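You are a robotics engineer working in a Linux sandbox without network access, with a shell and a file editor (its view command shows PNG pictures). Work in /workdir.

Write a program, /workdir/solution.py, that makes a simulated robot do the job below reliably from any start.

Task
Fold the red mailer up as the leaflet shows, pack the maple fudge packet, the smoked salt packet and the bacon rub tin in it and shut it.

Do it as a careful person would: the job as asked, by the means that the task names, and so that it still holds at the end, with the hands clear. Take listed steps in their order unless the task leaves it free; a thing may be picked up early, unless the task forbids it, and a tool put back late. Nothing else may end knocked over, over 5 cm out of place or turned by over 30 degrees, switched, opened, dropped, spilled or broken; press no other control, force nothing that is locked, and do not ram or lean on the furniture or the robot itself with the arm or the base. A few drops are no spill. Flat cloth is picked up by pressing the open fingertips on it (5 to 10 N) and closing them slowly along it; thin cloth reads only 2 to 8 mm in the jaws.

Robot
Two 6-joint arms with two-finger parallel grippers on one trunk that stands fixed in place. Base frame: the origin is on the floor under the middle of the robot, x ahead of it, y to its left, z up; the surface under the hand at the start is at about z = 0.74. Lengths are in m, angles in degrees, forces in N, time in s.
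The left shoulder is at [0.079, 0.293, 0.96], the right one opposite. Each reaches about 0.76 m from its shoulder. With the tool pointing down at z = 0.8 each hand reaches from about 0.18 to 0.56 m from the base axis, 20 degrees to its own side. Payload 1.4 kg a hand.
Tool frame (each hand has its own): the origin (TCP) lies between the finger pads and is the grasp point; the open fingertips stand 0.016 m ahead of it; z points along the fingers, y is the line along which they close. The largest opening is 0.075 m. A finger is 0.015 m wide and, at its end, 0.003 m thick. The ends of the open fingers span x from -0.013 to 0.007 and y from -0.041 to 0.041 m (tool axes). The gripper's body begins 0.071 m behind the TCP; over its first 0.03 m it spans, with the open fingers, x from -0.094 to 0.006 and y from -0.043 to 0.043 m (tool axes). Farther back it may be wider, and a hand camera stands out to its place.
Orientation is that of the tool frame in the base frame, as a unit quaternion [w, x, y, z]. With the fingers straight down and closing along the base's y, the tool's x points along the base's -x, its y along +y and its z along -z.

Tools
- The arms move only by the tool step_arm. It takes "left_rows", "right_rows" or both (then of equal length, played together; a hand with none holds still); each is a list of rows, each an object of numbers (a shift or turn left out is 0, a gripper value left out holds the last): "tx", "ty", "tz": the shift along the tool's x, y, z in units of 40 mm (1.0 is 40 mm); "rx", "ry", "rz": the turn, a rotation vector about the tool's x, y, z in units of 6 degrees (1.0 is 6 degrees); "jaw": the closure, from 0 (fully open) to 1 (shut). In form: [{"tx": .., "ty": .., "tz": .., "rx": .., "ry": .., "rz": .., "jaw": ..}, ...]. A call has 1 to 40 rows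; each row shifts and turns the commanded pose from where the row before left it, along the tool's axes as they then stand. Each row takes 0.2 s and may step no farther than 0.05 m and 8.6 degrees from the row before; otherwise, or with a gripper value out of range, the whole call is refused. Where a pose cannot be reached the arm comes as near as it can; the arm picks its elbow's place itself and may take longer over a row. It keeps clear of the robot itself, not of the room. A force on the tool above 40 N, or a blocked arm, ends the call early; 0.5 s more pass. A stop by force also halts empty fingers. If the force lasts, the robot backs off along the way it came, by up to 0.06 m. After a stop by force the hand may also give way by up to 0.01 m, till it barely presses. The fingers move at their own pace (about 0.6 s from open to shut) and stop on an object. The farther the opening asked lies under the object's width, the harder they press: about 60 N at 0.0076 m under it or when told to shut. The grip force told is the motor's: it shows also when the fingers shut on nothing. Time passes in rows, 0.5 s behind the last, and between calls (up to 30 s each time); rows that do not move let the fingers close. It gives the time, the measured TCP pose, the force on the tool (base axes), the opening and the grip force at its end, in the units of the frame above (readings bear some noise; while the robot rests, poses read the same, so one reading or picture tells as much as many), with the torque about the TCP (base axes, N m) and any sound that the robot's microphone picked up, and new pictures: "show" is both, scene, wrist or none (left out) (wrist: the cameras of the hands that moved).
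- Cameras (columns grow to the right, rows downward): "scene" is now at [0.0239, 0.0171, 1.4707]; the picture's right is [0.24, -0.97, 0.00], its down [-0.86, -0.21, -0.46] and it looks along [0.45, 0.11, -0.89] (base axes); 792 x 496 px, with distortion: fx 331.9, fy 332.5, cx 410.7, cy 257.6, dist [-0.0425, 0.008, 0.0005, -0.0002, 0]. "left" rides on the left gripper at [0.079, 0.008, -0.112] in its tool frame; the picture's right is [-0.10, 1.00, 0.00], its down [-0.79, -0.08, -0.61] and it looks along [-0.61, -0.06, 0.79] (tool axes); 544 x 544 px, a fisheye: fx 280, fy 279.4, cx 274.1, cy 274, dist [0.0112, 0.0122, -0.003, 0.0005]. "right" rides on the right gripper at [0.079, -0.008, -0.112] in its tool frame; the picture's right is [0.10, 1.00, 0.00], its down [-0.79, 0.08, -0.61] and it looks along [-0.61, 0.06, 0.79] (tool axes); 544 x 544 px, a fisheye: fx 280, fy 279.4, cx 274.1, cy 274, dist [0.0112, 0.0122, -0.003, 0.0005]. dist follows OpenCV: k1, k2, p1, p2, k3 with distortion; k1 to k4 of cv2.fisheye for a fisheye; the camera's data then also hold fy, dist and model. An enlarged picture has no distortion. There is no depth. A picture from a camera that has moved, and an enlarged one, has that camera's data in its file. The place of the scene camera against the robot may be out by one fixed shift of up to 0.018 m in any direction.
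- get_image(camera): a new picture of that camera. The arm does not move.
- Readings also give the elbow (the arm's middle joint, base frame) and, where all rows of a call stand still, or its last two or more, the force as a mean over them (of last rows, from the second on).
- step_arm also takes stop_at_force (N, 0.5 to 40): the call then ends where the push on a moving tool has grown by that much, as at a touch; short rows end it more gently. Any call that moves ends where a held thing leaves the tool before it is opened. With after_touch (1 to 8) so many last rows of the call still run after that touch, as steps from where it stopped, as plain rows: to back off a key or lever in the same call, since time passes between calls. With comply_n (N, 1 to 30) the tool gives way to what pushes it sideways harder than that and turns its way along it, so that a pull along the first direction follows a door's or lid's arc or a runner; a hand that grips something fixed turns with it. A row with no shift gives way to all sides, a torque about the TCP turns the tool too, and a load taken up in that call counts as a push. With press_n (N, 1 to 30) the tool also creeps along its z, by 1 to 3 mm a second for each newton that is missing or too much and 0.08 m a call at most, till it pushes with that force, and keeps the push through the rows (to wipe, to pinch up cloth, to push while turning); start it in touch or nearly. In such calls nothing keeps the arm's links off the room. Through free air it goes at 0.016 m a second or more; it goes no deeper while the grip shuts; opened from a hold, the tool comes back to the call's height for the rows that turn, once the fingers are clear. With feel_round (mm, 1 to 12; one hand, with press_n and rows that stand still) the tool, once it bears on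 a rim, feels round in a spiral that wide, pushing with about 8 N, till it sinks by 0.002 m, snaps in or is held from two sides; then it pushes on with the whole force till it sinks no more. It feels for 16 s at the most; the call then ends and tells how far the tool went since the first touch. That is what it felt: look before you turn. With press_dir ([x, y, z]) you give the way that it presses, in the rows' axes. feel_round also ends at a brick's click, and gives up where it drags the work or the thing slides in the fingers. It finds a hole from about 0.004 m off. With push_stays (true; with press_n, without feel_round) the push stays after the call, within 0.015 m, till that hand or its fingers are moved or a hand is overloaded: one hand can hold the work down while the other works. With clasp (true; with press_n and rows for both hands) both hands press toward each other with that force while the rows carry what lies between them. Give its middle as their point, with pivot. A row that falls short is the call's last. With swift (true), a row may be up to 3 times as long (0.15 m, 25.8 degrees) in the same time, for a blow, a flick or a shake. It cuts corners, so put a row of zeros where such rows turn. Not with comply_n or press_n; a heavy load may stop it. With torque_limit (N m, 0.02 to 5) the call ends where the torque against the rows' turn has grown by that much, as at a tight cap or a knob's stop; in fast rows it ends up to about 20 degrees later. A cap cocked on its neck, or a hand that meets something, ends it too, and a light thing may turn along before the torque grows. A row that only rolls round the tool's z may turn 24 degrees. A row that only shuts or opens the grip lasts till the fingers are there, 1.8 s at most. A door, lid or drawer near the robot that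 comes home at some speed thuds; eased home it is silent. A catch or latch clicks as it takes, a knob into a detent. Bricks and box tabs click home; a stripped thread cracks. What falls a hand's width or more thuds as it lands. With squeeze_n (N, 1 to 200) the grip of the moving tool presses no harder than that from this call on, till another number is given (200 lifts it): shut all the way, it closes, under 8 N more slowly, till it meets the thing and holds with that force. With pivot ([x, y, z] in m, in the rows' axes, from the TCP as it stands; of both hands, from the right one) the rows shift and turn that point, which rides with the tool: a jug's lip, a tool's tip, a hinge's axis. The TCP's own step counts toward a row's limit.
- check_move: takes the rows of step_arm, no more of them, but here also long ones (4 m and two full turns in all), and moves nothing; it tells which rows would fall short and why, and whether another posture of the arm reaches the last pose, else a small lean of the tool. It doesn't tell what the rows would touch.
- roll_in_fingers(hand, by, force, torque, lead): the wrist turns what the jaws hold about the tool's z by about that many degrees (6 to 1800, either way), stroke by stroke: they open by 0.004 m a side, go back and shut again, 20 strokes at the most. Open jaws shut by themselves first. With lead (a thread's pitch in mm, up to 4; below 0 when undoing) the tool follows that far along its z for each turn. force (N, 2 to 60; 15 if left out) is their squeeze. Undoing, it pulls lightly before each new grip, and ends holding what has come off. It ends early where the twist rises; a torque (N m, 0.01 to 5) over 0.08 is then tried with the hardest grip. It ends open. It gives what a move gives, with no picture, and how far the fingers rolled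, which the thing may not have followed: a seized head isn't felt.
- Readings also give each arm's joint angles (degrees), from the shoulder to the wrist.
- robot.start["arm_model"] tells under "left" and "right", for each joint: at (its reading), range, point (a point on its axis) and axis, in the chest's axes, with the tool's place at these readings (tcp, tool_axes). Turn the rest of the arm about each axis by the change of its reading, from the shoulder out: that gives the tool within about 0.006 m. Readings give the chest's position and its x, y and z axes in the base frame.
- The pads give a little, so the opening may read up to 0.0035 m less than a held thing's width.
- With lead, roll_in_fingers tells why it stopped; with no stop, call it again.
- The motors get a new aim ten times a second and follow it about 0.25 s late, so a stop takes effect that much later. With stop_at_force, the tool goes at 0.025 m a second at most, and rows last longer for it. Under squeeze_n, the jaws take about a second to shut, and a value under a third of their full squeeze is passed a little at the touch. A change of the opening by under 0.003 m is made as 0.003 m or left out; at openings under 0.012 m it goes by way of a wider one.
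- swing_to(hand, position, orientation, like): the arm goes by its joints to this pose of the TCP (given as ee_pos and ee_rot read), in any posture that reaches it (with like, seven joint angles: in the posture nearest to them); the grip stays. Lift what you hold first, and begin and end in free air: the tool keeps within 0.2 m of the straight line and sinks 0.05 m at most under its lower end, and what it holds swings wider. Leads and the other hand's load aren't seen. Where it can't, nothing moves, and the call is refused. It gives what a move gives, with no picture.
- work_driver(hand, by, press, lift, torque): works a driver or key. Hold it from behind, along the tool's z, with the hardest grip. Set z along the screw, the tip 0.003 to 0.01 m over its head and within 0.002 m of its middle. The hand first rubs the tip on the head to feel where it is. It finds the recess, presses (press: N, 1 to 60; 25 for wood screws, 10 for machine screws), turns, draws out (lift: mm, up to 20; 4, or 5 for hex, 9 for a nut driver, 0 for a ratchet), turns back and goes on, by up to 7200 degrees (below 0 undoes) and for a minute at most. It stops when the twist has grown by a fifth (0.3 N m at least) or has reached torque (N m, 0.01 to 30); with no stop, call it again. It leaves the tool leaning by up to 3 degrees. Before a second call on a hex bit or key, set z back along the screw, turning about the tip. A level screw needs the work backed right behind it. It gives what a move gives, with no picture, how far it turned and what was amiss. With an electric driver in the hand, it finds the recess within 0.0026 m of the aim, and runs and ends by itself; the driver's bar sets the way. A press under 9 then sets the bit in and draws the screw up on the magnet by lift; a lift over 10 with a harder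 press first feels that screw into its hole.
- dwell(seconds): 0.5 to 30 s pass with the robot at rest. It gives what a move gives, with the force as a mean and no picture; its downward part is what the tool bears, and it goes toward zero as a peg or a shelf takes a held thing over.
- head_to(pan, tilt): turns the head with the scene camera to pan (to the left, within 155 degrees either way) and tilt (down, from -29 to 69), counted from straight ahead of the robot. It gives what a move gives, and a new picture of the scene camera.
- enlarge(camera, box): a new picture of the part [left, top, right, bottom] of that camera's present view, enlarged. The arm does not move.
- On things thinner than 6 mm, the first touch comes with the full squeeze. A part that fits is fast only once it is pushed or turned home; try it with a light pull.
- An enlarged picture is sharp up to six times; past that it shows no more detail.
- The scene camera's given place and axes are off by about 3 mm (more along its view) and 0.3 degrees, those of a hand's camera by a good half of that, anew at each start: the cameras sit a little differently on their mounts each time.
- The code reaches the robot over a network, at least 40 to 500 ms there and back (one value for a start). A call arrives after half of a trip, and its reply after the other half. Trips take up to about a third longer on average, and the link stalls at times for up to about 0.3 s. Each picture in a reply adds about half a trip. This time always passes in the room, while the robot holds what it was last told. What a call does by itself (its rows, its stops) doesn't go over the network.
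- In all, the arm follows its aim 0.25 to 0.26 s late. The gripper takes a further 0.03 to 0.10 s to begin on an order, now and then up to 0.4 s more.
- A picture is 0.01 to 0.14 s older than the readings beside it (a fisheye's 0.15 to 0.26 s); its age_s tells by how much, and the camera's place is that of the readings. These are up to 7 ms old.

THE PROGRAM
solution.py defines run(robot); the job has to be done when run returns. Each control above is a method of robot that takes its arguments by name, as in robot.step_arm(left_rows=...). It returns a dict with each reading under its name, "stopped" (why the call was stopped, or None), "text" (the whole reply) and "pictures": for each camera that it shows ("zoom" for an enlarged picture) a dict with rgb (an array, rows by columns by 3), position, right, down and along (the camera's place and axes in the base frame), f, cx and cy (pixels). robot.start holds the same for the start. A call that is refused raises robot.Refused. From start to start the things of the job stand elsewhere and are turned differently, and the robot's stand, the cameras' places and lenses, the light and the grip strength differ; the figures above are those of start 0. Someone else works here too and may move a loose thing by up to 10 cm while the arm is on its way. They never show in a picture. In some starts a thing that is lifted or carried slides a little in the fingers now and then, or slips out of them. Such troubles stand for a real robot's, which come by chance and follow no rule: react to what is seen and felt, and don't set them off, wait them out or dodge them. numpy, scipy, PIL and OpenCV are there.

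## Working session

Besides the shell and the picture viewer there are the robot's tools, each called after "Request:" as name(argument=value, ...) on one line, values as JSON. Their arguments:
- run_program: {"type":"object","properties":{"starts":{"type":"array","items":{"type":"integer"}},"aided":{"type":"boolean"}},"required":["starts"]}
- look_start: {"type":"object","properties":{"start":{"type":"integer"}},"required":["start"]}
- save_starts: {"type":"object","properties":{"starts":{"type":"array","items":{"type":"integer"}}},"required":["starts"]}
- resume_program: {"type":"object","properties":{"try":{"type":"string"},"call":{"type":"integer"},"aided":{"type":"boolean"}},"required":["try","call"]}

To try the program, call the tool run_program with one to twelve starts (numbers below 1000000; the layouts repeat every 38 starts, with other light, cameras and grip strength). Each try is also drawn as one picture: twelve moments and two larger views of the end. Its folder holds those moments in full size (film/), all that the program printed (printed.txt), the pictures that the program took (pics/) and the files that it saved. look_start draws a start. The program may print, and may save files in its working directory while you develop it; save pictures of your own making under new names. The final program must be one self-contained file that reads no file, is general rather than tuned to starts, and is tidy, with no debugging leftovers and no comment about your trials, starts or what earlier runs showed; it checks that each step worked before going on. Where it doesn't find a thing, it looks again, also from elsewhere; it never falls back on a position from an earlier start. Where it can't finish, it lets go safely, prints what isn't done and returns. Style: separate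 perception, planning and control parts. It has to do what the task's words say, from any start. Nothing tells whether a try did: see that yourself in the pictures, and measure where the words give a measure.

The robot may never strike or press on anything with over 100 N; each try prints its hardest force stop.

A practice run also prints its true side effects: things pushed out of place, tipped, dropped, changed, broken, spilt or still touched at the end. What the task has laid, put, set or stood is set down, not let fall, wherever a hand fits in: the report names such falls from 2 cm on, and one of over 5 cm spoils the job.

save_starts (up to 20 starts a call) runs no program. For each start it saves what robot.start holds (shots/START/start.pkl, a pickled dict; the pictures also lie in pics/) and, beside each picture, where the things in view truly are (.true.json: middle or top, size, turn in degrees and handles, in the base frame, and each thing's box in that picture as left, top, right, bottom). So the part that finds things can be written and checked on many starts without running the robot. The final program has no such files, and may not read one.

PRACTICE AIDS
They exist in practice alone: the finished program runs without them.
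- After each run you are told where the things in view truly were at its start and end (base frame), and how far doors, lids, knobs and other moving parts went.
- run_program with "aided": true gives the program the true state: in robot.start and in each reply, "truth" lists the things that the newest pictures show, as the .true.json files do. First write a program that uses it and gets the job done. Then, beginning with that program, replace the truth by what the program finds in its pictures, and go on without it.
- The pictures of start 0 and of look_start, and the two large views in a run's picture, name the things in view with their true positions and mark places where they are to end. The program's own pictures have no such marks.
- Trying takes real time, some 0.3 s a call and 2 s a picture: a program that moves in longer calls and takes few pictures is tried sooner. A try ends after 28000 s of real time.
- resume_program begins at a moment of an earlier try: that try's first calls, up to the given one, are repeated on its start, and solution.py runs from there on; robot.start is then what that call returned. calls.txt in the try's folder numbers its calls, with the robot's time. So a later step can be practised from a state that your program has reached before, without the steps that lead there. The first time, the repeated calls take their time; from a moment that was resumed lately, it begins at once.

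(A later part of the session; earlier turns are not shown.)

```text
truly, parts that move: red mailer right inner wall turns from 90 (shut) to 0 (open) degrees: 0 at the start, -0.1 to 109.1 on the way, 91.8 at the end; red mailer right wall top turns from 90 (shut) to 0 (open) degrees: 0 at the start, -0.1 to 90.2 on the way, 87.5 at the end; red mailer right outer wall turns from 90 (shut) to 0 (open) degrees: -0 at the start, -0 to 89.9 on the way, 89.6 at the end; red mailer right front ear turns from 90 (shut) to 0 (open) degrees: -0 at the start, -18.9 to 161.7 on the way, 89.5 at the end; red mailer right back ear turns from 90 (shut) to 0 (open) degrees: 0 at the start, -27 to 164 on the way, 89.5 at the end; red mailer front wall turns from 90 (shut) to 0 (open) degrees: 0 at the start, 0 to 144.8 on the way, 89.4 at the end; red mailer left front ear turns from 90 (shut) to 0 (open) degrees: -0 at the start, -18.9 to 163.1 on the way, 89.8 at the end; red mailer right lid wing turns from 90 (shut) to 0 (open) degrees: 0 at the start, 0 to 170 on the way, 99.4 at the end

start 349: the program ran to its end; ended at 950 s after 367 calls; force stops 1, the hardest at 40 N; side effects: none; picture: runs/056_start349/film.png
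truly, at the start (base frame, m): red mailer middle [0.418, 0.057, 0.741], turned -155.0 degrees; maple fudge packet middle [0.381, 0.289, 0.749], turned 1.0 degrees; red mailer inside top [0.42, 0.053, 0.743], turned -155.0 degrees; smoked salt packet middle [0.568, 0.286, 0.749], turned 110.0 degrees; bacon rub tin middle [0.342, -0.228, 0.749], turned -18.0 degrees; red mailer right wall top middle [0.269, -0.012, 0.741], turned to -0.0 degrees (shut 90.0, open 0.0); red mailer right inner wall middle [0.237, -0.026, 0.741], turned to -0.0 degrees (shut 90.0, open 0.0); red mailer right outer wall middle [0.3, 0.003, 0.741], turned to -0.0 degrees (shut 90.0, open 0.0); red mailer right back ear middle [0.345, -0.072, 0.741], turned to 0.0 degrees (shut 90.0, open 0.0); red mailer right front ear middle [0.273, 0.086, 0.741], turned to -0.0 degrees (shut 90.0, open 0.0); red mailer right lid wing middle [0.391, -0.148, 0.741], turned to 0.0 degrees (shut 90.0, open 0.0); red mailer back wall middle [0.455, -0.023, 0.741], turned to -0.0 degrees (shut 90.0, open 0.0); red mailer front wall middle [0.382, 0.137, 0.741], turned to 0.0 degrees (shut 90.0, open 0.0); red mailer left front ear middle [0.492, 0.186, 0.741], turned to -0.0 degrees (shut 90.0, open 0.0); red mailer lid middle [0.491, -0.102, 0.741], turned to -0.0 degrees (shut 90.0, open 0.0); red mailer left outer wall middle [0.537, 0.111, 0.741], turned to -0.0 degrees (shut 90.0, open 0.0)
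truly, at the end (base frame, m): red mailer middle [0.372, 0.005, 0.741], turned -89.0 degrees; maple fudge packet middle [0.421, 0.348, 0.749], turned -4.0 degrees; red mailer inside top [0.376, 0.006, 0.743], turned -89.0 degrees; smoked salt packet middle [0.568, 0.286, 0.749], turned 110.0 degrees; bacon rub tin middle [0.432, -0.344, 0.749], turned 72.0 degrees; red mailer left inner wall middle [0.368, 0.205, 0.742], turned to 0.3 degrees (shut 90.0, open 0.0); large drip ring middle [0.379, -0.574, 0.746], turned -90.0 degrees; red mailer left wall top middle [0.369, 0.17, 0.742], turned to -0.2 degrees (shut 90.0, open 0.0); red mailer left lid wing middle [0.44, 0.117, 0.859], turned to 0.3 degrees (shut 90.0, open 0.0); red mailer right wall top middle [0.375, -0.139, 0.789], turned to 11.7 degrees (shut 90.0, open 0.0); red mailer right inner wall middle [0.375, -0.12, 0.815], turned to 75.0 degrees (shut 90.0, open 0.0); red mailer left outer wall middle [0.369, 0.135, 0.742], turned to 0.1 degrees (shut 90.0, open 0.0); red mailer left front ear middle [0.334, 0.102, 0.775], turned to 84.9 degrees (shut 90.0, open 0.0); copper coil middle [0.379, 0.669, 0.757], turned -90.0 degrees; coil rest middle [0.379, 0.669, 0.747], turned -90.0 degrees; red mailer left back ear middle [0.405, 0.099, 0.774], turned to 94.1 degrees (shut 90.0, open 0.0)
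truly, parts that move: red mailer right wall top turns from 90 (shut) to 0 (open) degrees: -0 at the start, -16.9 to 89.2 on the way, 11.7 at the end; red mailer right inner wall turns from 90 (shut) to 0 (open) degrees: -0 at the start, -0.1 to 129.7 on the way, 75 at the end; red mailer right outer wall turns from 90 (shut) to 0 (open) degrees: -0 at the start, -0 to 89.9 on the way, 45.5 at the end; red mailer right back ear turns from 90 (shut) to 0 (open) degrees: 0 at the start, -31.9 to 163.9 on the way, 95.2 at the end; red mailer right front ear turns from 90 (shut) to 0 (open) degrees: -0 at the start, -14.7 to 160.8 on the way, 89 at the end; red mailer right lid wing turns from 90 (shut) to 0 (open) degrees: 0 at the start, 0 to 27.2 on the way, 10.3 at the end; red mailer back wall turns from 90 (shut) to 0 (open) degrees: -0 at the start, -1.2 to 149.3 on the way, 84.5 at the end; red mailer front wall turns from 90 (shut) to 0 (open) degrees: 0 at the start, 0 to 143.4 on the way, 82.5 at the end

start 350: the program ran to its end; ended at 935 s after 374 calls; force stops 5, the hardest at 41 N; side effects: none; picture: runs/056_start350/film.png
truly, at the start (base frame, m): red mailer middle [0.445, -0.013, 0.741], turned -60.0 degrees; maple fudge packet middle [0.403, 0.376, 0.749], turned 154.0 degrees; red mailer inside top [0.448, -0.011, 0.743], turned -60.0 degrees; smoked salt packet middle [0.505, 0.308, 0.749], turned 41.0 degrees; bacon rub tin middle [0.464, -0.343, 0.749], turned 1.0 degrees; copper coil middle [0.379, 0.619, 0.757], turned -90.0 degrees; red mailer front wall middle [0.369, -0.057, 0.741], turned to 0.0 degrees (shut 90.0, open 0.0); coil rest middle [0.379, 0.619, 0.747], turned -90.0 degrees; red mailer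 right front ear middle [0.43, -0.16, 0.741], turned to -0.0 degrees (shut 90.0, open 0.0); red mailer left front ear middle [0.31, 0.047, 0.741], turned to -0.0 degrees (shut 90.0, open 0.0); red mailer right outer wall middle [0.51, -0.125, 0.741], turned to -0.0 degrees (shut 90.0, open 0.0); red mailer right wall top middle [0.528, -0.155, 0.741], turned to 0.0 degrees (shut 90.0, open 0.0); red mailer left outer wall middle [0.38, 0.1, 0.741], turned to -0.0 degrees (shut 90.0, open 0.0); red mailer right inner wall middle [0.545, -0.185, 0.741], turned to 0.0 degrees (shut 90.0, open 0.0); red mailer left wall top middle [0.362, 0.13, 0.741], turned to 0.0 degrees (shut 90.0, open 0.0); red mailer back wall middle [0.521, 0.031, 0.741], turned to -0.0 degrees (shut 90.0, open 0.0)
truly, at the end (base frame, m): red mailer middle [0.371, -0.03, 0.742], turned -92.0 degrees; maple fudge packet middle [0.403, 0.376, 0.749], turned 154.0 degrees; red mailer inside top [0.375, -0.03, 0.743], turned -92.0 degrees; smoked salt packet middle [0.499, 0.348, 0.749], turned 0.0 degrees; bacon rub tin middle [0.464, -0.343, 0.749], turned 1.0 degrees; red mailer right lid wing middle [0.427, -0.142, 0.86], turned to 4.5 degrees (shut 90.0, open 0.0); copper coil middle [0.379, 0.619, 0.757], turned -90.0 degrees; coil rest middle [0.379, 0.619, 0.747], turned -90.0 degrees; red mailer right wall top middle [0.367, -0.125, 0.805], turned to 81.7 degrees (shut 90.0, open 0.0); large drip ring middle [0.379, -0.624, 0.746], turned -90.0 degrees; red mailer right outer wall middle [0.367, -0.128, 0.773], turned to 89.6 degrees (shut 90.0, open 0.0); red mailer right front ear middle [0.336, -0.124, 0.772], turned to 89.5 degrees (shut 90.0, open 0.0); red mailer right inner wall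 middle [0.368, -0.121, 0.775], turned to 97.6 degrees (shut 90.0, open 0.0); red mailer left lid wing middle [0.437, 0.078, 0.86], turned to 0.2 degrees (shut 90.0, open 0.0); red mailer left wall top middle [0.374, 0.065, 0.804], turned to 94.9 degrees (shut 90.0, open 0.0); red mailer left front ear middle [0.343, 0.066, 0.772], turned to 89.5 degrees (shut 90.0, open 0.0)
truly, parts that move: red mailer front wall turns from 90 (shut) to 0 (open) degrees: 0 at the start, 0 to 145.1 on the way, 89.5 at the end; red mailer right front ear turns from 90 (shut) to 0 (open) degrees: -0 at the start, -19.8 to 161.5 on the way, 89.5 at the end; red mailer left front ear turns from 90 (shut) to 0 (open) degrees: -0 at the start, -19.8 to 162.9 on the way, 89.5 at the end; red mailer right outer wall turns from 90 (shut) to 0 (open) degrees: -0 at the start, -0 to 90 on the way, 89.6 at the end; red mailer right wall top turns from 90 (shut) to 0 (open) degrees: 0 at the start, 0 to 97.2 on the way, 81.7 at the end; red mailer left outer wall turns from 90 (shut) to 0 (open) degrees: -0 at the start, -0.2 to 90.2 on the way, 89.6 at the end; red mailer right inner wall turns from 90 (shut) to 0 (open) degrees: 0 at the start, 0 to 109.7 on the way, 97.6 at the end; red mailer left wall top turns from 90 (shut) to 0 (open) degrees: 0 at the start, -0.5 to 96.5 on the way, 94.9 at the end

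start 352: the program ran to its end; ended at 1230 s after 553 calls; force stops 1, the hardest at 40 N; side effects: none; picture: runs/056_start352/film.png
truly, at the start (base frame, m): red mailer middle [0.429, 0.05, 0.741], turned -148.0 degrees; maple fudge packet middle [0.338, 0.253, 0.749], turned 8.0 degrees; red mailer inside top [0.432, 0.047, 0.743], turned -148.0 degrees; smoked salt packet middle [0.411, 0.378, 0.749], turned 162.0 degrees; bacon rub tin middle [0.225, -0.164, 0.749], turned 2.0 degrees; red mailer right inner wall middle [0.261, -0.057, 0.741], turned to 0.0 degrees (shut 90.0, open 0.0); red mailer right wall top middle [0.29, -0.038, 0.741], turned to 0.0 degrees (shut 90.0, open 0.0); red mailer right outer wall middle [0.32, -0.02, 0.741], turned to -0.0 degrees (shut 90.0, open 0.0); red mailer right back ear middle [0.375, -0.087, 0.741], turned to 0.0 degrees (shut 90.0, open 0.0); red mailer right front ear middle [0.282, 0.059, 0.741], turned to -0.0 degrees (shut 90.0, open 0.0); red mailer front wall middle [0.382, 0.124, 0.741], turned to 0.0 degrees (shut 90.0, open 0.0); red mailer left front ear middle [0.484, 0.188, 0.741], turned to -0.0 degrees (shut 90.0, open 0.0); red mailer right lid wing middle [0.43, -0.157, 0.741], turned to 0.0 degrees (shut 90.0, open 0.0); red mailer back wall middle [0.477, -0.024, 0.741], turned to -0.0 degrees (shut 90.0, open 0.0); red mailer lid middle [0.523, -0.097, 0.741], turned to -0.0 degrees (shut 90.0, open 0.0); red mailer left outer wall middle [0.539, 0.12, 0.741], turned to -0.0 degrees (shut 90.0, open 0.0)
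truly, at the end (base frame, m): large drip ring middle [0.279, -0.574, 0.746], turned -90.0 degrees; pan support middle [0.459, -0.581, 0.767], turned -90.0 degrees; copper coil middle [0.279, 0.669, 0.757], turned -90.0 degrees; coil rest middle [0.279, 0.669, 0.747], turned -90.0 degrees; red mailer right wall top middle [0.396, -0.106, 0.805], turned to 87.1 degrees (shut 90.0, open 0.0); red mailer right front ear middle [0.364, -0.106, 0.772], turned to 89.5 degrees (shut 90.0, open 0.0); red mailer right outer wall middle [0.396, -0.11, 0.773], turned to 89.6 degrees (shut 90.0, open 0.0); red mailer left wall top middle [0.398, 0.084, 0.804], turned to 93.4 degrees (shut 90.0, open 0.0); red mailer right inner wall middle [0.396, -0.102, 0.774], turned to 92.2 degrees (shut 90.0, open 0.0); red mailer right lid wing middle [0.397, -0.095, 0.779], turned to 97.3 degrees (shut 90.0, open 0.0); red mailer left front ear middle [0.366, 0.084, 0.772], turned to 89.5 degrees (shut 90.0, open 0.0); red mailer left outer wall middle [0.398, 0.087, 0.773], turned to 89.6 degrees (shut 90.0, open 0.0); red mailer left inner wall middle [0.398, 0.08, 0.773], turned to 85.9 degrees (shut 90.0, open 0.0); coil carrier middle [0.464, 0.669, 0.752], turned -78.0 degrees; chrome bezel middle [0.319, -0.724, 0.744], turned -90.0 degrees; red mailer left lid wing middle [0.399, 0.073, 0.779], turned to 98.0 degrees (shut 90.0, open 0.0)
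truly, parts that move: red mailer right inner wall turns from 90 (shut) to 0 (open) degrees: 0 at the start, -0.1 to 110 on the way, 92.2 at the end; red mailer right wall top turns from 90 (shut) to 0 (open) degrees: 0 at the start, -0.1 to 93.2 on the way, 87.1 at the end; red mailer right outer wall turns from 90 (shut) to 0 (open) degrees: -0 at the start, -0 to 90.4 on the way, 89.6 at the end; red mailer right back ear turns from 90 (shut) to 0 (open) degrees: 0 at the start, -33.2 to 158.5 on the way, 89.5 at the end; red mailer right front ear turns from 90 (shut) to 0 (open) degrees: -0 at the start, -14.5 to 157.6 on the way, 89.5 at the end; red mailer front wall turns from 90 (shut) to 0 (open) degrees: 0 at the start, 0 to 143.3 on the way, 89.3 at the end; red mailer left front ear turns from 90 (shut) to 0 (open) degrees: -0 at the start, -14.5 to 165.7 on the way, 89.5 at the end; red mailer right lid wing turns from 90 (shut) to 0 (open) degrees: 0 at the start, 0 to 165.6 on the way, 97.3 at the end

start 392: the program ran to its end; ended at 715 s after 294 calls; force stops 2, the hardest at 40 N; side effects: none; picture: runs/056_start392/film.png
truly, at the start (base frame, m): red mailer middle [0.437, -0.101, 0.741], turned -96.0 degrees; maple fudge packet middle [0.44, 0.291, 0.749], turned 114.0 degrees; red mailer inside top [0.441, -0.102, 0.743], turned -96.0 degrees; smoked salt packet middle [0.522, 0.195, 0.749], turned 81.0 degrees; bacon rub tin middle [0.529, -0.405, 0.749], turned -78.0 degrees; red mailer left front ear middle [0.363, 0.027, 0.741], turned to -0.0 degrees (shut 90.0, open 0.0); red mailer front wall middle [0.349, -0.092, 0.741], turned to 0.0 degrees (shut 90.0, open 0.0); red mailer right front ear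 middle [0.338, -0.212, 0.741], turned to -0.0 degrees (shut 90.0, open 0.0); red mailer left inner wall middle [0.457, 0.097, 0.741], turned to 0.0 degrees (shut 90.0, open 0.0); red mailer left wall top middle [0.453, 0.063, 0.741], turned to 0.0 degrees (shut 90.0, open 0.0); red mailer left outer wall middle [0.45, 0.028, 0.741], turned to -0.0 degrees (shut 90.0, open 0.0); red mailer right outer wall middle [0.424, -0.23, 0.741], turned to -0.0 degrees (shut 90.0, open 0.0); red mailer right wall top middle [0.42, -0.265, 0.741], turned to 0.0 degrees (shut 90.0, open 0.0); red mailer right inner wall middle [0.417, -0.299, 0.741], turned to 0.0 degrees (shut 90.0, open 0.0); red mailer back wall middle [0.524, -0.11, 0.741], turned to -0.0 degrees (shut 90.0, open 0.0); red mailer left back ear middle [0.535, 0.009, 0.741], turned to 0.0 degrees (shut 90.0, open 0.0)
truly, at the end (base frame, m): red mailer middle [0.311, 0.002, 0.797], turned -103.0 degrees; maple fudge packet middle [0.422, 0.348, 0.749], turned -177.0 degrees; red mailer inside top [0.313, 0.002, 0.794], turned -103.0 degrees; smoked salt packet middle [0.536, 0.348, 0.749], turned -178.0 degrees; bacon rub tin middle [0.529, -0.405, 0.749], turned -78.0 degrees; copper coil middle [0.329, 0.519, 0.757], turned -90.0 degrees; coil rest middle [0.329, 0.519, 0.747], turned -90.0 degrees; red mailer left inner wall middle [0.36, 0.195, 0.798], turned to 1.1 degrees (shut 90.0, open 0.0); red mailer left wall top middle [0.35, 0.162, 0.798], turned to 1.2 degrees (shut 90.0, open 0.0); red mailer right wall top middle [0.331, -0.142, 0.806], turned to 50.5 degrees (shut 90.0, open 0.0); red mailer left outer wall middle [0.341, 0.129, 0.797], turned to 1.4 degrees (shut 90.0, open 0.0); red mailer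 right outer wall middle [0.309, -0.118, 0.801], turned to 52.1 degrees (shut 90.0, open 0.0); coil carrier middle [0.514, 0.519, 0.752], turned -78.0 degrees; red mailer right front ear middle [0.316, -0.097, 0.837], turned to 87.7 degrees (shut 90.0, open 0.0); red mailer right inner wall middle [0.349, -0.115, 0.807], turned to 63.0 degrees (shut 90.0, open 0.0); red mailer left front ear middle [0.358, 0.086, 0.837], turned to 95.1 degrees (shut 90.0, open 0.0)
truly, parts that move: red mailer left front ear turns from 90 (shut) to 0 (open) degrees: -0 at the start, -18.9 to 165.4 on the way, 95.1 at the end; red mailer front wall turns from 90 (shut) to 0 (open) degrees: 0 at the start, 0 to 144.7 on the way, 85 at the end; red mailer right front ear turns from 90 (shut) to 0 (open) degrees: -0 at the start, -18.9 to 163.2 on the way, 87.7 at the end; red mailer left inner wall turns from 90 (shut) to 0 (open) degrees: 0 at the start, -0.1 to 1.1 on the way, 1.1 at the end; red mailer left wall top turns from 90 (shut) to 0 (open) degrees: 0 at the start, -0.5 to 1.2 on the way, 1.2 at the end; red mailer left outer wall turns from 90 (shut) to 0 (open) degrees: -0 at the start, -0.1 to 4.7 on the way, 1.4 at the end; red mailer right outer wall turns from 90 (shut) to 0 (open) degrees: -0 at the start, -0 to 90.5 on the way, 52.1 at the end; red mailer right wall top turns from 90 (shut) to 0 (open) degrees: 0 at the start, -0.1 to 96.9 on the way, 50.5 at the end

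start 393: the program ran to its end; ended at 1238 s after 635 calls; force stops 2, the hardest at 40 N; side effects: none; picture: runs/056_start393/film.png
truly, at the start (base frame, m): red mailer middle [0.443, 0.012, 0.741], turned -8.0 degrees; maple fudge packet middle [0.216, 0.249, 0.749], turned -173.0 degrees; red mailer inside top [0.444, 0.016, 0.743], turned -8.0 degrees; smoked salt packet middle [0.234, 0.37, 0.749], turned -137.0 degrees; bacon rub tin middle [0.471, -0.278, 0.749], turned 58.0 degrees; red mailer left front ear middle [0.312, -0.057, 0.741], turned to -0.0 degrees (shut 90.0, open 0.0); red mailer left wall top middle [0.28, 0.036, 0.741], turned to 0.0 degrees (shut 90.0, open 0.0); red mailer left outer wall middle [0.315, 0.031, 0.741], turned to -0.0 degrees (shut 90.0, open 0.0); red mailer left inner wall middle [0.246, 0.04, 0.741], turned to 0.0 degrees (shut 90.0, open 0.0); red mailer left lid wing middle [0.359, 0.201, 0.741], turned to 0.0 degrees (shut 90.0, open 0.0); red mailer front wall middle [0.431, -0.074, 0.741], turned to 0.0 degrees (shut 90.0, open 0.0); red mailer left back ear middle [0.337, 0.115, 0.741], turned to 0.0 degrees (shut 90.0, open 0.0); red mailer lid middle [0.468, 0.185, 0.741], turned to -0.0 degrees (shut 90.0, open 0.0); red mailer tuck flap middle [0.48, 0.267, 0.741], turned to -0.0 degrees (shut 90.0, open 0.0); red mailer back wall middle [0.456, 0.1, 0.741], turned to -0.0 degrees (shut 90.0, open 0.0); red mailer right front ear middle [0.55, -0.09, 0.741], turned to -0.0 degrees (shut 90.0, open 0.0)
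truly, at the end (base frame, m): copper coil middle [0.279, 0.619, 0.757], turned -90.0 degrees; coil rest middle [0.279, 0.619, 0.747], turned -90.0 degrees; large drip ring middle [0.279, -0.624, 0.746], turned -90.0 degrees; pan support middle [0.459, -0.631, 0.767], turned -90.0 degrees; coil carrier middle [0.464, 0.619, 0.752], turned -78.0 degrees; red mailer right wall top middle [0.394, -0.097, 0.805], turned to 82.8 degrees (shut 90.0, open 0.0); red mailer left wall top middle [0.385, 0.094, 0.805], turned to 82.9 degrees (shut 90.0, open 0.0); red mailer right front ear middle [0.363, -0.098, 0.772], turned to 89.5 degrees (shut 90.0, open 0.0); red mailer right outer wall middle [0.395, -0.1, 0.773], turned to 89.6 degrees (shut 90.0, open 0.0); red mailer right inner wall middle [0.394, -0.093, 0.774], turned to 96.5 degrees (shut 90.0, open 0.0); red mailer left outer wall middle [0.385, 0.097, 0.773], turned to 89.6 degrees (shut 90.0, open 0.0); red mailer right lid wing middle [0.395, -0.088, 0.779], turned to 91.6 degrees (shut 90.0, open 0.0); red mailer left inner wall middle [0.385, 0.09, 0.774], turned to 96.4 degrees (shut 90.0, open 0.0); red mailer left lid wing middle [0.387, 0.082, 0.779], turned to 97.9 degrees (shut 90.0, open 0.0); chrome bezel middle [0.319, -0.774, 0.744], turned -90.0 degrees; red mailer lid middle [0.39, -0.001, 0.802], turned to 91.5 degrees (shut 90.0, open 0.0)
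truly, parts that move: red mailer left front ear turns from 90 (shut) to 0 (open) degrees: -0 at the start, -15.1 to 163.6 on the way, 89.5 at the end; red mailer left wall top turns from 90 (shut) to 0 (open) degrees: 0 at the start, -0.4 to 96.6 on the way, 82.9 at the end; red mailer left outer wall turns from 90 (shut) to 0 (open) degrees: -0 at the start, -0.1 to 90.4 on the way, 89.6 at the end; red mailer left inner wall turns from 90 (shut) to 0 (open) degrees: 0 at the start, -0.1 to 104.2 on the way, 96.4 at the end; red mailer left lid wing turns from 90 (shut) to 0 (open) degrees: 0 at the start, 0 to 166.5 on the way, 97.9 at the end; red mailer front wall turns from 90 (shut) to 0 (open) degrees: 0 at the start, 0 to 143.6 on the way, 89.4 at the end; red mailer left back ear turns from 90 (shut) to 0 (open) degrees: 0 at the start, -29.7 to 158.6 on the way, 90 at the end; red mailer lid turns from 90 (shut) to 0 (open) degrees: -0 at the start, -15.7 to 91.5 on the way, 91.5 at the end

start 394: the program ran to its end; ended at 911 s after 446 calls; force stops 0; side effects: none; picture: runs/056_start394/film.png
truly, at the start (base frame, m): red mailer middle [0.508, 0.035, 0.741], turned -34.0 degrees; maple fudge packet middle [0.469, 0.472, 0.749], turned -137.0 degrees; red mailer inside top [0.51, 0.038, 0.743], turned -34.0 degrees; smoked salt packet middle [0.55, 0.351, 0.749], turned 114.0 degrees; bacon rub tin middle [0.51, -0.265, 0.749], turned -5.0 degrees; red mailer left inner wall middle [0.342, 0.145, 0.741], turned to 0.0 degrees (shut 90.0, open 0.0); red mailer left wall top middle [0.371, 0.127, 0.741], turned to 0.0 degrees (shut 90.0, open 0.0); red mailer left front ear middle [0.36, 0.029, 0.741], turned to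 -0.0 degrees (shut 90.0, open 0.0); red mailer left outer wall middle [0.4, 0.107, 0.741], turned to -0.0 degrees (shut 90.0, open 0.0); red mailer left back ear middle [0.456, 0.174, 0.741], turned to 0.0 degrees (shut 90.0, open 0.0); red mailer left lid wing middle [0.513, 0.242, 0.741], turned to 0.0 degrees (shut 90.0, open 0.0); red mailer front wall middle [0.459, -0.038, 0.741], turned to 0.0 degrees (shut 90.0, open 0.0); red mailer back wall middle [0.557, 0.109, 0.741], turned to -0.0 degrees (shut 90.0, open 0.0); red mailer lid middle [0.604, 0.18, 0.741], turned to -0.0 degrees (shut 90.0, open 0.0); red mailer right front ear middle [0.56, -0.103, 0.741], turned to -0.0 degrees (shut 90.0, open 0.0); red mailer tuck flap middle [0.65, 0.249, 0.741], turned to -0.0 degrees (shut 90.0, open 0.0)
truly, at the end (base frame, m): red mailer middle [0.393, 0.006, 0.741], turned -89.0 degrees; maple fudge packet middle [0.394, 0.062, 0.752], turned -180.0 degrees; red mailer inside top [0.397, 0.007, 0.743], turned -89.0 degrees; smoked salt packet middle [0.394, 0.011, 0.752], turned 180.0 degrees; bacon rub tin middle [0.38, -0.043, 0.752], turned 25.0 degrees; large drip ring middle [0.429, -0.574, 0.746], turned -90.0 degrees; red mailer left wall top middle [0.391, 0.102, 0.805], turned to 89.9 degrees (shut 90.0, open 0.0); red mailer right wall top middle [0.394, -0.089, 0.805], turned to 88.2 degrees (shut 90.0, open 0.0); red mailer left front ear middle [0.36, 0.101, 0.772], turned to 89.8 degrees (shut 90.0, open 0.0); red mailer right front ear middle [0.362, -0.089, 0.772], turned to 89.5 degrees (shut 90.0, open 0.0); red mailer left outer wall middle [0.391, 0.105, 0.773], turned to 89.6 degrees (shut 90.0, open 0.0); red mailer right outer wall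 middle [0.394, -0.092, 0.773], turned to 89.6 degrees (shut 90.0, open 0.0); copper coil middle [0.429, 0.669, 0.757], turned -90.0 degrees; red mailer left inner wall middle [0.392, 0.098, 0.774], turned to 89.4 degrees (shut 90.0, open 0.0); red mailer right inner wall middle [0.394, -0.085, 0.774], turned to 91.2 degrees (shut 90.0, open 0.0); coil rest middle [0.429, 0.669, 0.747], turned -90.0 degrees
truly, parts that move: red mailer left inner wall turns from 90 (shut) to 0 (open) degrees: 0 at the start, -0.1 to 100.2 on the way, 89.4 at the end; red mailer left wall top turns from 90 (shut) to 0 (open) degrees: 0 at the start, -0.5 to 98.1 on the way, 89.9 at the end; red mailer left front ear turns from 90 (shut) to 0 (open) degrees: -0 at the start, -16.8 to 160.7 on the way, 89.8 at the end; red mailer left outer wall turns from 90 (shut) to 0 (open) degrees: -0 at the start, -0.1 to 90.4 on the way, 89.6 at the end; red mailer left back ear turns from 90 (shut) to 0 (open) degrees: 0 at the start, -28.5 to 162.9 on the way, 90 at the end; red mailer left lid wing turns from 90 (shut) to 0 (open) degrees: 0 at the start, 0 to 169.4 on the way, 98.9 at the end; red mailer front wall turns from 90 (shut) to 0 (open) degrees: 0 at the start, 0 to 144 on the way, 89.3 at the end; red mailer back wall turns from 90 (shut) to 0 (open) degrees: -0 at the start, -0.2 to 148.4 on the way, 91.1 at the end

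start 433: the program ran to its end; ended at 598 s after 233 calls; force stops 1, the hardest at 40 N; side effects: none; picture: runs/056_start433/film.png
truly, at the start (base frame, m): red mailer middle [0.317, -0.002, 0.741], turned -111.0 degrees; maple fudge packet middle [0.486, 0.214, 0.749], turned -91.0 degrees; red mailer inside top [0.321, -0.004, 0.743], turned -111.0 degrees; smoked salt packet middle [0.411, 0.319, 0.749], turned 114.0 degrees; bacon rub tin middle [0.314, -0.3, 0.749], turned -145.0 degrees; red mailer left wall top middle [0.376, 0.152, 0.741], turned to 0.0 degrees (shut 90.0, open 0.0); red mailer left inner wall middle [0.388, 0.184, 0.741], turned to 0.0 degrees (shut 90.0, open 0.0); red mailer left outer wall middle [0.363, 0.119, 0.741], turned to -0.0 degrees (shut 90.0, open 0.0); red mailer left front ear middle [0.279, 0.141, 0.741], turned to -0.0 degrees (shut 90.0, open 0.0); red mailer right outer wall middle [0.271, -0.124, 0.741], turned to -0.0 degrees (shut 90.0, open 0.0); red mailer right back ear middle [0.355, -0.145, 0.741], turned to 0.0 degrees (shut 90.0, open 0.0); red mailer right wall top middle [0.258, -0.156, 0.741], turned to 0.0 degrees (shut 90.0, open 0.0); red mailer left back ear middle [0.441, 0.079, 0.741], turned to 0.0 degrees (shut 90.0, open 0.0); red mailer right inner wall middle [0.246, -0.188, 0.741], turned to 0.0 degrees (shut 90.0, open 0.0); red mailer back wall middle [0.399, -0.034, 0.741], turned to -0.0 degrees (shut 90.0, open 0.0); red mailer right front ear middle [0.193, -0.083, 0.741], turned to -0.0 degrees (shut 90.0, open 0.0)
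truly, at the end (base frame, m): red mailer middle [0.368, 0.003, 0.758], turned -112.0 degrees; maple fudge packet middle [0.489, 0.393, 0.749], turned 1.0 degrees; red mailer inside top [0.372, 0.001, 0.758], turned -112.0 degrees; smoked salt packet middle [0.407, 0.347, 0.749], turned -180.0 degrees; bacon rub tin middle [0.427, -0.368, 0.749], turned -107.0 degrees; copper coil middle [0.279, 0.569, 0.757], turned -90.0 degrees; coil rest middle [0.279, 0.569, 0.747], turned -90.0 degrees; red mailer right inner wall middle [0.295, -0.182, 0.758], turned to -0.0 degrees (shut 90.0, open 0.0); red mailer left front ear middle [0.368, 0.132, 0.804], turned to -0.7 degrees (shut 90.0, open 0.0); red mailer left inner wall middle [0.442, 0.188, 0.758], turned to -0.0 degrees (shut 90.0, open 0.0); coil carrier middle [0.464, 0.569, 0.752], turned -78.0 degrees; red mailer right wall top middle [0.307, -0.15, 0.758], turned to -0.0 degrees (shut 90.0, open 0.0); red mailer left wall top middle [0.429, 0.156, 0.758], turned to -0.0 degrees (shut 90.0, open 0.0); red mailer right front ear middle [0.279, -0.09, 0.804], turned to -0.8 degrees (shut 90.0, open 0.0); large drip ring middle [0.279, -0.674, 0.746], turned -90.0 degrees; red mailer left outer wall middle [0.417, 0.124, 0.758], turned to 0.2 degrees (shut 90.0, open 0.0)
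truly, parts that move: red mailer left wall top turns from 90 (shut) to 0 (open) degrees: 0 at the start, -0.1 to 0 on the way, -0 at the end; red mailer left inner wall turns from 90 (shut) to 0 (open) degrees: 0 at the start, -0.1 to 0 on the way, -0 at the end; red mailer left outer wall turns from 90 (shut) to 0 (open) degrees: -0 at the start, -0 to 2.4 on the way, 0.2 at the end; red mailer left front ear turns from 90 (shut) to 0 (open) degrees: -0 at the start, -13.4 to -0 on the way, -0.7 at the end; red mailer right outer wall turns from 90 (shut) to 0 (open) degrees: -0 at the start, -0 to 0.2 on the way, 0 at the end; red mailer right back ear turns from 90 (shut) to 0 (open) degrees: 0 at the start, 0 to 0.2 on the way, 0.2 at the end; red mailer right wall top turns from 90 (shut) to 0 (open) degrees: 0 at the start, -0.1 to 0 on the way, -0 at the end; red mailer left back ear turns from 90 (shut) to 0 (open) degrees: 0 at the start, 0 to 0.6 on the way, 0.5 at the end

start 434: the program ran to its end; ended at 897 s after 456 calls; force stops 1, the hardest at 40 N; side effects: none; picture: runs/056_start434/film.png
truly, at the start (base frame, m): red mailer middle [0.334, -0.032, 0.741], turned -116.0 degrees; maple fudge packet middle [0.53, 0.225, 0.749], turned 24.0 degrees; red mailer inside top [0.337, -0.033, 0.743], turned -116.0 degrees; smoked salt packet middle [0.351, 0.261, 0.749], turned -154.0 degrees; bacon rub tin middle [0.522, -0.379, 0.749], turned 151.0 degrees; red mailer right outer wall middle [0.277, -0.149, 0.741], turned to -0.0 degrees (shut 90.0, open 0.0); red mailer right back ear middle [0.359, -0.177, 0.741], turned to 0.0 degrees (shut 90.0, open 0.0); red mailer right wall top middle [0.262, -0.18, 0.741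], turned to 0.0 degrees (shut 90.0, open 0.0); red mailer left inner wall middle [0.42, 0.148, 0.741], turned to 0.0 degrees (shut 90.0, open 0.0); red mailer left front ear middle [0.308, 0.114, 0.741], turned to -0.0 degrees (shut 90.0, open 0.0); red mailer left wall top middle [0.406, 0.117, 0.741], turned to 0.0 degrees (shut 90.0, open 0.0); red mailer right front ear middle [0.203, -0.102, 0.741], turned to -0.0 degrees (shut 90.0, open 0.0); red mailer left outer wall middle [0.39, 0.086, 0.741], turned to -0.0 degrees (shut 90.0, open 0.0); red mailer right inner wall middle [0.247, -0.211, 0.741], turned to 0.0 degrees (shut 90.0, open 0.0); red mailer back wall middle [0.413, -0.07, 0.741], turned to -0.0 degrees (shut 90.0, open 0.0); red mailer front wall middle [0.255, 0.007, 0.741], turned to 0.0 degrees (shut 90.0, open 0.0)
truly, at the end (base frame, m): red mailer middle [0.328, -0.069, 0.742], turned -127.0 degrees; maple fudge packet middle [0.427, 0.351, 0.749], turned 0.0 degrees; red mailer inside top [0.332, -0.071, 0.743], turned -127.0 degrees; smoked salt packet middle [0.327, 0.352, 0.749], turned 90.0 degrees; bacon rub tin middle [0.522, -0.379, 0.749], turned 151.0 degrees; copper coil middle [0.329, 0.569, 0.757], turned -90.0 degrees; red mailer right lid wing middle [0.403, -0.261, 0.742], turned to 0.4 degrees (shut 90.0, open 0.0); red mailer right inner wall middle [0.21, -0.228, 0.743], turned to -0.0 degrees (shut 90.0, open 0.0); red mailer right back ear middle [0.326, -0.217, 0.742], turned to -0.0 degrees (shut 90.0, open 0.0); coil rest middle [0.329, 0.569, 0.747], turned -90.0 degrees; red mailer right wall top middle [0.23, -0.201, 0.742], turned to -0.0 degrees (shut 90.0, open 0.0); red mailer right outer wall middle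 [0.251, -0.173, 0.742], turned to 0.4 degrees (shut 90.0, open 0.0); large drip ring middle [0.329, -0.674, 0.746], turned -90.0 degrees; red mailer lid middle [0.468, -0.173, 0.742], turned to 0.2 degrees (shut 90.0, open 0.0); coil carrier middle [0.514, 0.569, 0.752], turned -78.0 degrees; red mailer right front ear middle [0.188, -0.113, 0.746], turned to 0.1 degrees (shut 90.0, open 0.0)
truly, parts that move: red mailer right outer wall turns from 90 (shut) to 0 (open) degrees: -0 at the start, -0 to 0.6 on the way, 0.4 at the end; red mailer right back ear turns from 90 (shut) to 0 (open) degrees: 0 at the start, 0 to 0 on the way, -0 at the end; red mailer right wall top turns from 90 (shut) to 0 (open) degrees: 0 at the start, 0 to 0 on the way, -0 at the end; red mailer left inner wall turns from 90 (shut) to 0 (open) degrees: 0 at the start, -0.1 to 0 on the way, -0.1 at the end; red mailer left front ear turns from 90 (shut) to 0 (open) degrees: -0 at the start, -0 to 0.1 on the way, 0.1 at the end; red mailer left wall top turns from 90 (shut) to 0 (open) degrees: 0 at the start, -0.1 to 0 on the way, -0.1 at the end; red mailer right front ear turns from 90 (shut) to 0 (open) degrees: -0 at the start, -0 to 0.1 on the way, 0.1 at the end; red mailer left outer wall turns from 90 (shut) to 0 (open) degrees: -0 at the start, -0 to 1.1 on the way, 0.5 at the end

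start 421: the program ran to its end; ended at 140 s after 90 calls; force stops 0; side effects: none; picture: runs/056_start421/film.png
truly, at the start (base frame, m): red mailer middle [0.26, -0.047, 0.741], turned -101.0 degrees; maple fudge packet middle [0.466, 0.19, 0.749], turned 156.0 degrees; red mailer inside top [0.264, -0.047, 0.743], turned -101.0 degrees; smoked salt packet middle [0.365, 0.312, 0.749], turned 177.0 degrees; bacon rub tin middle [0.388, -0.278, 0.749], turned 92.0 degrees; red mailer back wall middle [0.346, -0.064, 0.741], turned to -0.0 degrees (shut 90.0, open 0.0); red mailer right back ear middle [0.322, -0.181, 0.741], turned to 0.0 degrees (shut 90.0, open 0.0); red mailer lid middle [0.431, -0.08, 0.741], turned to -0.0 degrees (shut 90.0, open 0.0); red mailer right outer wall middle [0.235, -0.174, 0.741], turned to -0.0 degrees (shut 90.0, open 0.0); red mailer right lid wing middle [0.41, -0.189, 0.741], turned to 0.0 degrees (shut 90.0, open 0.0); red mailer left inner wall middle [0.298, 0.149, 0.741], turned to 0.0 degrees (shut 90.0, open 0.0); red mailer left wall top middle [0.292, 0.115, 0.741], turned to 0.0 degrees (shut 90.0, open 0.0); red mailer left back ear middle [0.368, 0.054, 0.741], turned to 0.0 degrees (shut 90.0, open 0.0); red mailer right wall top middle [0.228, -0.208, 0.741], turned to 0.0 degrees (shut 90.0, open 0.0); red mailer front wall middle [0.174, -0.03, 0.741], turned to 0.0 degrees (shut 90.0, open 0.0); red mailer left outer wall middle [0.285, 0.081, 0.741], turned to -0.0 degrees (shut 90.0, open 0.0)
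truly, at the end (base frame, m): red mailer middle [0.26, -0.047, 0.741], turned -101.0 degrees; maple fudge packet middle [0.448, 0.364, 0.749], turned -177.0 degrees; red mailer inside top [0.264, -0.047, 0.743], turned -101.0 degrees; smoked salt packet middle [0.34, 0.356, 0.749], turned 91.0 degrees; bacon rub tin middle [0.423, -0.354, 0.749], turned -177.0 degrees; red mailer right inner wall middle [0.221, -0.242, 0.741], turned to 0.0 degrees (shut 90.0, open 0.0); red mailer right wall top middle [0.228, -0.208, 0.741], turned to 0.0 degrees (shut 90.0, open 0.0); copper coil middle [0.229, 0.619, 0.757], turned -90.0 degrees; coil rest middle [0.229, 0.619, 0.747], turned -90.0 degrees; red mailer right back ear middle [0.322, -0.181, 0.741], turned to 0.0 degrees (shut 90.0, open 0.0); large drip ring middle [0.229, -0.624, 0.746], turned -90.0 degrees; pan support middle [0.409, -0.631, 0.767], turned -90.0 degrees; red mailer right outer wall middle [0.235, -0.174, 0.741], turned to -0.0 degrees (shut 90.0, open 0.0); red mailer right lid wing middle [0.41, -0.189, 0.741], turned to 0.0 degrees (shut 90.0, open 0.0); coil carrier middle [0.414, 0.619, 0.752], turned -78.0 degrees; red mailer left inner wall middle [0.298, 0.149, 0.741], turned to 0.0 degrees (shut 90.0, open 0.0)
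truly, parts that move: red mailer back wall turns from 90 (shut) to 0 (open) degrees: -0 at the start, -0 to -0 on the way, -0 at the end; red mailer right back ear turns from 90 (shut) to 0 (open) degrees: 0 at the start, 0 to 0 on the way, 0 at the end; red mailer lid turns from 90 (shut) to 0 (open) degrees: -0 at the start, -0 to -0 on the way, -0 at the end; red mailer right outer wall turns from 90 (shut) to 0 (open) degrees: -0 at the start, -0 to -0 on the way, -0 at the end; red mailer right lid wing turns from 90 (shut) to 0 (open) degrees: 0 at the start, 0 to 0 on the way, 0 at the end; red mailer left inner wall turns from 90 (shut) to 0 (open) degrees: 0 at the start, 0 to 0 on the way, 0 at the end; red mailer left wall top turns from 90 (shut) to 0 (open) degrees: 0 at the start, 0 to 0 on the way, 0 at the end; red mailer left back ear turns from 90 (shut) to 0 (open) degrees: 0 at the start, 0 to 0 on the way, 0 at the end
```

```bash
cd /workdir/runs; v(){ grep -v 'journey' 056_start$1/log.txt | cut -c1-${2:-140}; }; echo 421; v 421 | head -24; echo 434; v 434 | head -50; echo 433; v 433 | sed -n '1,60p'
```

```text
421
=== survey call 5
[6 8s]   measured fw~74 | at[ 260.  -47. -101.    0.]
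=== front call 6
[7 8s]   measured fw~74 bw~1 | 
[7 8s] raise the back wall
[11 8s] clear the table
[11 8s] park maple fudge packet [463. 189.   0.] 156 -> [452. 364.   0.] 180
[25 38s] clear the table
[25 38s] park smoked salt packet [363. 312.   0.] 178 -> [344. 352.   0.] 90
[39 65s] clear the table
[39 65s] park bacon rub tin [ 384. -281.    0.] 0 -> [ 428. -356.    0.] 90
While trying to raise the back wall: no hand reaches the front wall
[54 94s]   measured fw~74 bw~1 | 
[54 94s] raise the back wall
While trying to raise the back wall: no hand reaches the front wall
[59 94s]   measured fw~74 bw~1 | 
[59 94s] raise the back wall
While trying to raise the back wall: no hand reaches the front wall
[64 94s]   measured fw~75 bw~-0 tipped | 
[64 94s] raise the back wall
While trying to raise the back wall: no hand reaches the front wall
[69 94s]   measured fw~75 bw~-0 tipped | 
[69 94s] raise the back wall
While trying to raise the back wall: no hand reaches the front wall
434
=== survey call 5
[6 8s]   measured fw~-2 | at[ 334.  -32. -116.    0.]
[6 8s] raise the front wall
[10 8s] clear the table
[10 8s] park maple fudge packet [540. 227.   0.] 24 -> [428. 352.   0.] 0
[24 34s] clear the table
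[24 34s] park smoked salt packet [361. 264.   0.] 26 -> [332. 352.   0.] -90
[38 61s] bite grip 1 -70 ease 24
   fit 40 right 0.38 _wall>raise_front_wall>come_to
   fit 41 scene 0.13 _wall>raise_front_wall>come_to
   fit 43 right 0.03 ld_front_wall>raise_front_wall
   fit 45 right 0.03 ld_front_wall>raise_front_wall
[45 70s] bite -0.7 
   fit 52 right 0.03 ld_front_wall>raise_front_wall
   fit 54 right 0.0 ld_front_wall>raise_front_wall
[54 88s] bite 1.1 
   fit 61 right 0.04 ld_front_wall>raise_front_wall
   fit 63 right 0.24 ld_front_wall>raise_front_wall
[63 106s] bite 1.3 
   fit 70 right 0.0 ld_front_wall>raise_front_wall
   fit 71 scene 0.59 ld_front_wall>raise_front_wall
   fit 72 right 0.0 ld_front_wall>raise_front_wall
[72 124s] bite -0.4 at[ 338.  -32. -117.    0.]
   fit 79 right 0.0 ld_front_wall>raise_front_wall
   fit 80 scene 0.0 ld_front_wall>raise_front_wall
[80 143s] bite 10.0 
[89 167s]   measured fw~-2 | at[ 333.  -30. -116.    0.]
[89 167s] raise the front wall
[93 167s] bite grip 1 -70 ease 23
   fit 95 right 0.32 _wall>raise_front_wall>come_to
   fit 96 scene 0.39 _wall>raise_front_wall>come_to
   fit 98 right 0.25 ld_front_wall>raise_front_wall
   fit 100 right 0.0 ld_front_wall>raise_front_wall
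[100 177s] bite -0.5 
   STOPPED 104 fold_front_wall>raise_front_wall>bite stopped (right hand): the force on the tool passed its limit at 40 N ( [-0.1, -0.2, 0.3
   fit 107 right 0.03 ld_front_wall>raise_front_wall
   fit 108 scene 0.29 ld_front_wall>raise_front_wall
[108 193s] bite 10.0 fw=11
   fit 116 right 0.0 ld_front_wall>raise_front_wall
   fit 117 scene 0.25 ld_front_wall>raise_front_wall
[117 215s] bite 25.0 at[ 337.  -37. -116.    0.]
   fit 125 right 0.0 ld_front_wall>raise_front_wall
   fit 126 scene 0.0 ld_front_wall>raise_front_wall
[126 238s] bite 62.0 at[ 338.  -46. -115.    0.]
[129 244s]   measured fw~5 | 
[129 244s] raise the front wall
[133 244s] bite grip 1 -70 ease 25
   fit 135 right 0.28 _wall>raise_front_wall>come_to
   fit 137 right 0.28 _wall>raise_front_wall>come_to
   fit 139 right 0.03 ld_front_wall>raise_front_wall
433
=== survey call 5
[6 8s]   measured fw~-2 | at[ 317.   -2. -111.    0.]
[6 8s] raise the front wall
[10 8s] clear the table
[10 8s] park maple fudge packet [500. 222.   0.] 90 -> [500. 400.   0.] 180
   check_item failed 12 maple fudge packet left 0.47
[26 41s] clear the table
[26 41s] park smoked salt packet [425. 328.   0.] 114 -> [416. 352.   0.] 180
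[40 67s] clear the table
[40 67s] park bacon rub tin [ 325. -293.    0.] 0 -> [ 428. -356.    0.] 40
[54 95s] bite grip 1 -70 ease 16
[58 105s] bite -0.2 
   STOPPED 60 fold_front_wall>raise_front_wall>bite>move>move stopped in row 3 (right hand): the force on the tool passed its limit  [0.4, -
[63 115s] bite 2.3 
[70 133s] bite 9.9 fw=9
[78 156s] bite 21.8 fw=21 at[ 325.   -5. -112.    0.]
   fit 86 right 0.03 ld_front_wall>raise_front_wall
[88 180s] bite 51.3 fw=54 at[ 337.  -17. -115.    0.]
[91 189s]   measured fw~52 | 
=== front call 91
[92 189s]   measured fw~52 bw~-1 | 
[92 189s] raise the back wall
[101 205s] carried 1 32 3 to [390.   0.   0.] -112
[102 205s]   measured  | fw=88 at[ 377.   -7. -112.    0.]
[104 210s]   overbent: fw=142 lfe=-10 rfe=-10 rerr[1. 8. 2.]
[107 222s]   measured  | fw=92 lfe=-1 rfe=-1 at[ 369.   -1. -113.    0.]
[112 234s]   tipped: fw=83 bw=33 at[ 377.   -4. -113.   33.] rerr[2. 6. 2.]
   fit 120 scene 0.55 fold_back_wall>measured
[120 258s]   measured fw~89 bw~10 tipped | bw=11 at[ 363.    3. -112.   11.]
[120 258s] raise the back wall
[124 268s]   measured  | at[ 362.    3. -112.    0.]
[129 283s]   lifted: bw=14 rlw=19 rerr[  3. -12.  -8.]
   fit 136 scene 0.5 fold_back_wall>measured
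[136 306s]   measured fw~88 bw~13 tipped | at[ 366.    3. -111.   15.]
[136 306s] raise the back wall
[140 317s]   measured  | at[ 364.    4. -111.    0.]
[145 331s]   lifted: rlw=22 rerr[  2. -12.  -6.]
   fit 152 scene 0.46 fold_back_wall>measured
[152 355s]   measured fw~88 bw~14 tipped | at[ 366.    3. -111.   16.]
[152 355s] raise the back wall
[156 365s]   measured  | at[ 364.    4. -111.    0.]
[161 379s]   lifted:  rerr[  1. -12.  -5.]
   fit 168 scene 0.46 fold_back_wall>measured
[168 403s]   measured fw~88 bw~15 tipped | at[ 367.    3. -111.   16.]
[168 403s] raise the back wall
[172 414s]   measured  | at[ 364.    4. -111.    0.]
[177 428s]   lifted:  rerr[  1. -12.  -5.]
   fit 184 scene 0.26 fold_back_wall>measured
[184 452s]   measured fw~88 bw~15 tipped | bw=17 at[ 367.    3. -111.   17.]
[184 452s] raise the back wall
[188 462s]   measured  | at[ 365.    4. -111.    0.]
[193 476s]   lifted:  rerr[  0. -10.  -6.]
   fit 200 scene 0.39 fold_back_wall>measured
[200 500s]   measured fw~88 bw~15 tipped | at[ 368.    3. -111.   16.]
[200 500s] raise the back wall
[204 510s]   measured  | at[ 365.    4. -112.    0.]
[209 524s]   lifted:  rerr[  0. -13.  -5.]
   fit 216 scene 0.26 fold_back_wall>measured
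[216 548s]   measured fw~88 bw~16 tipped | at[ 368.    3. -112.   17.]
[216 548s] raise the back wall
```

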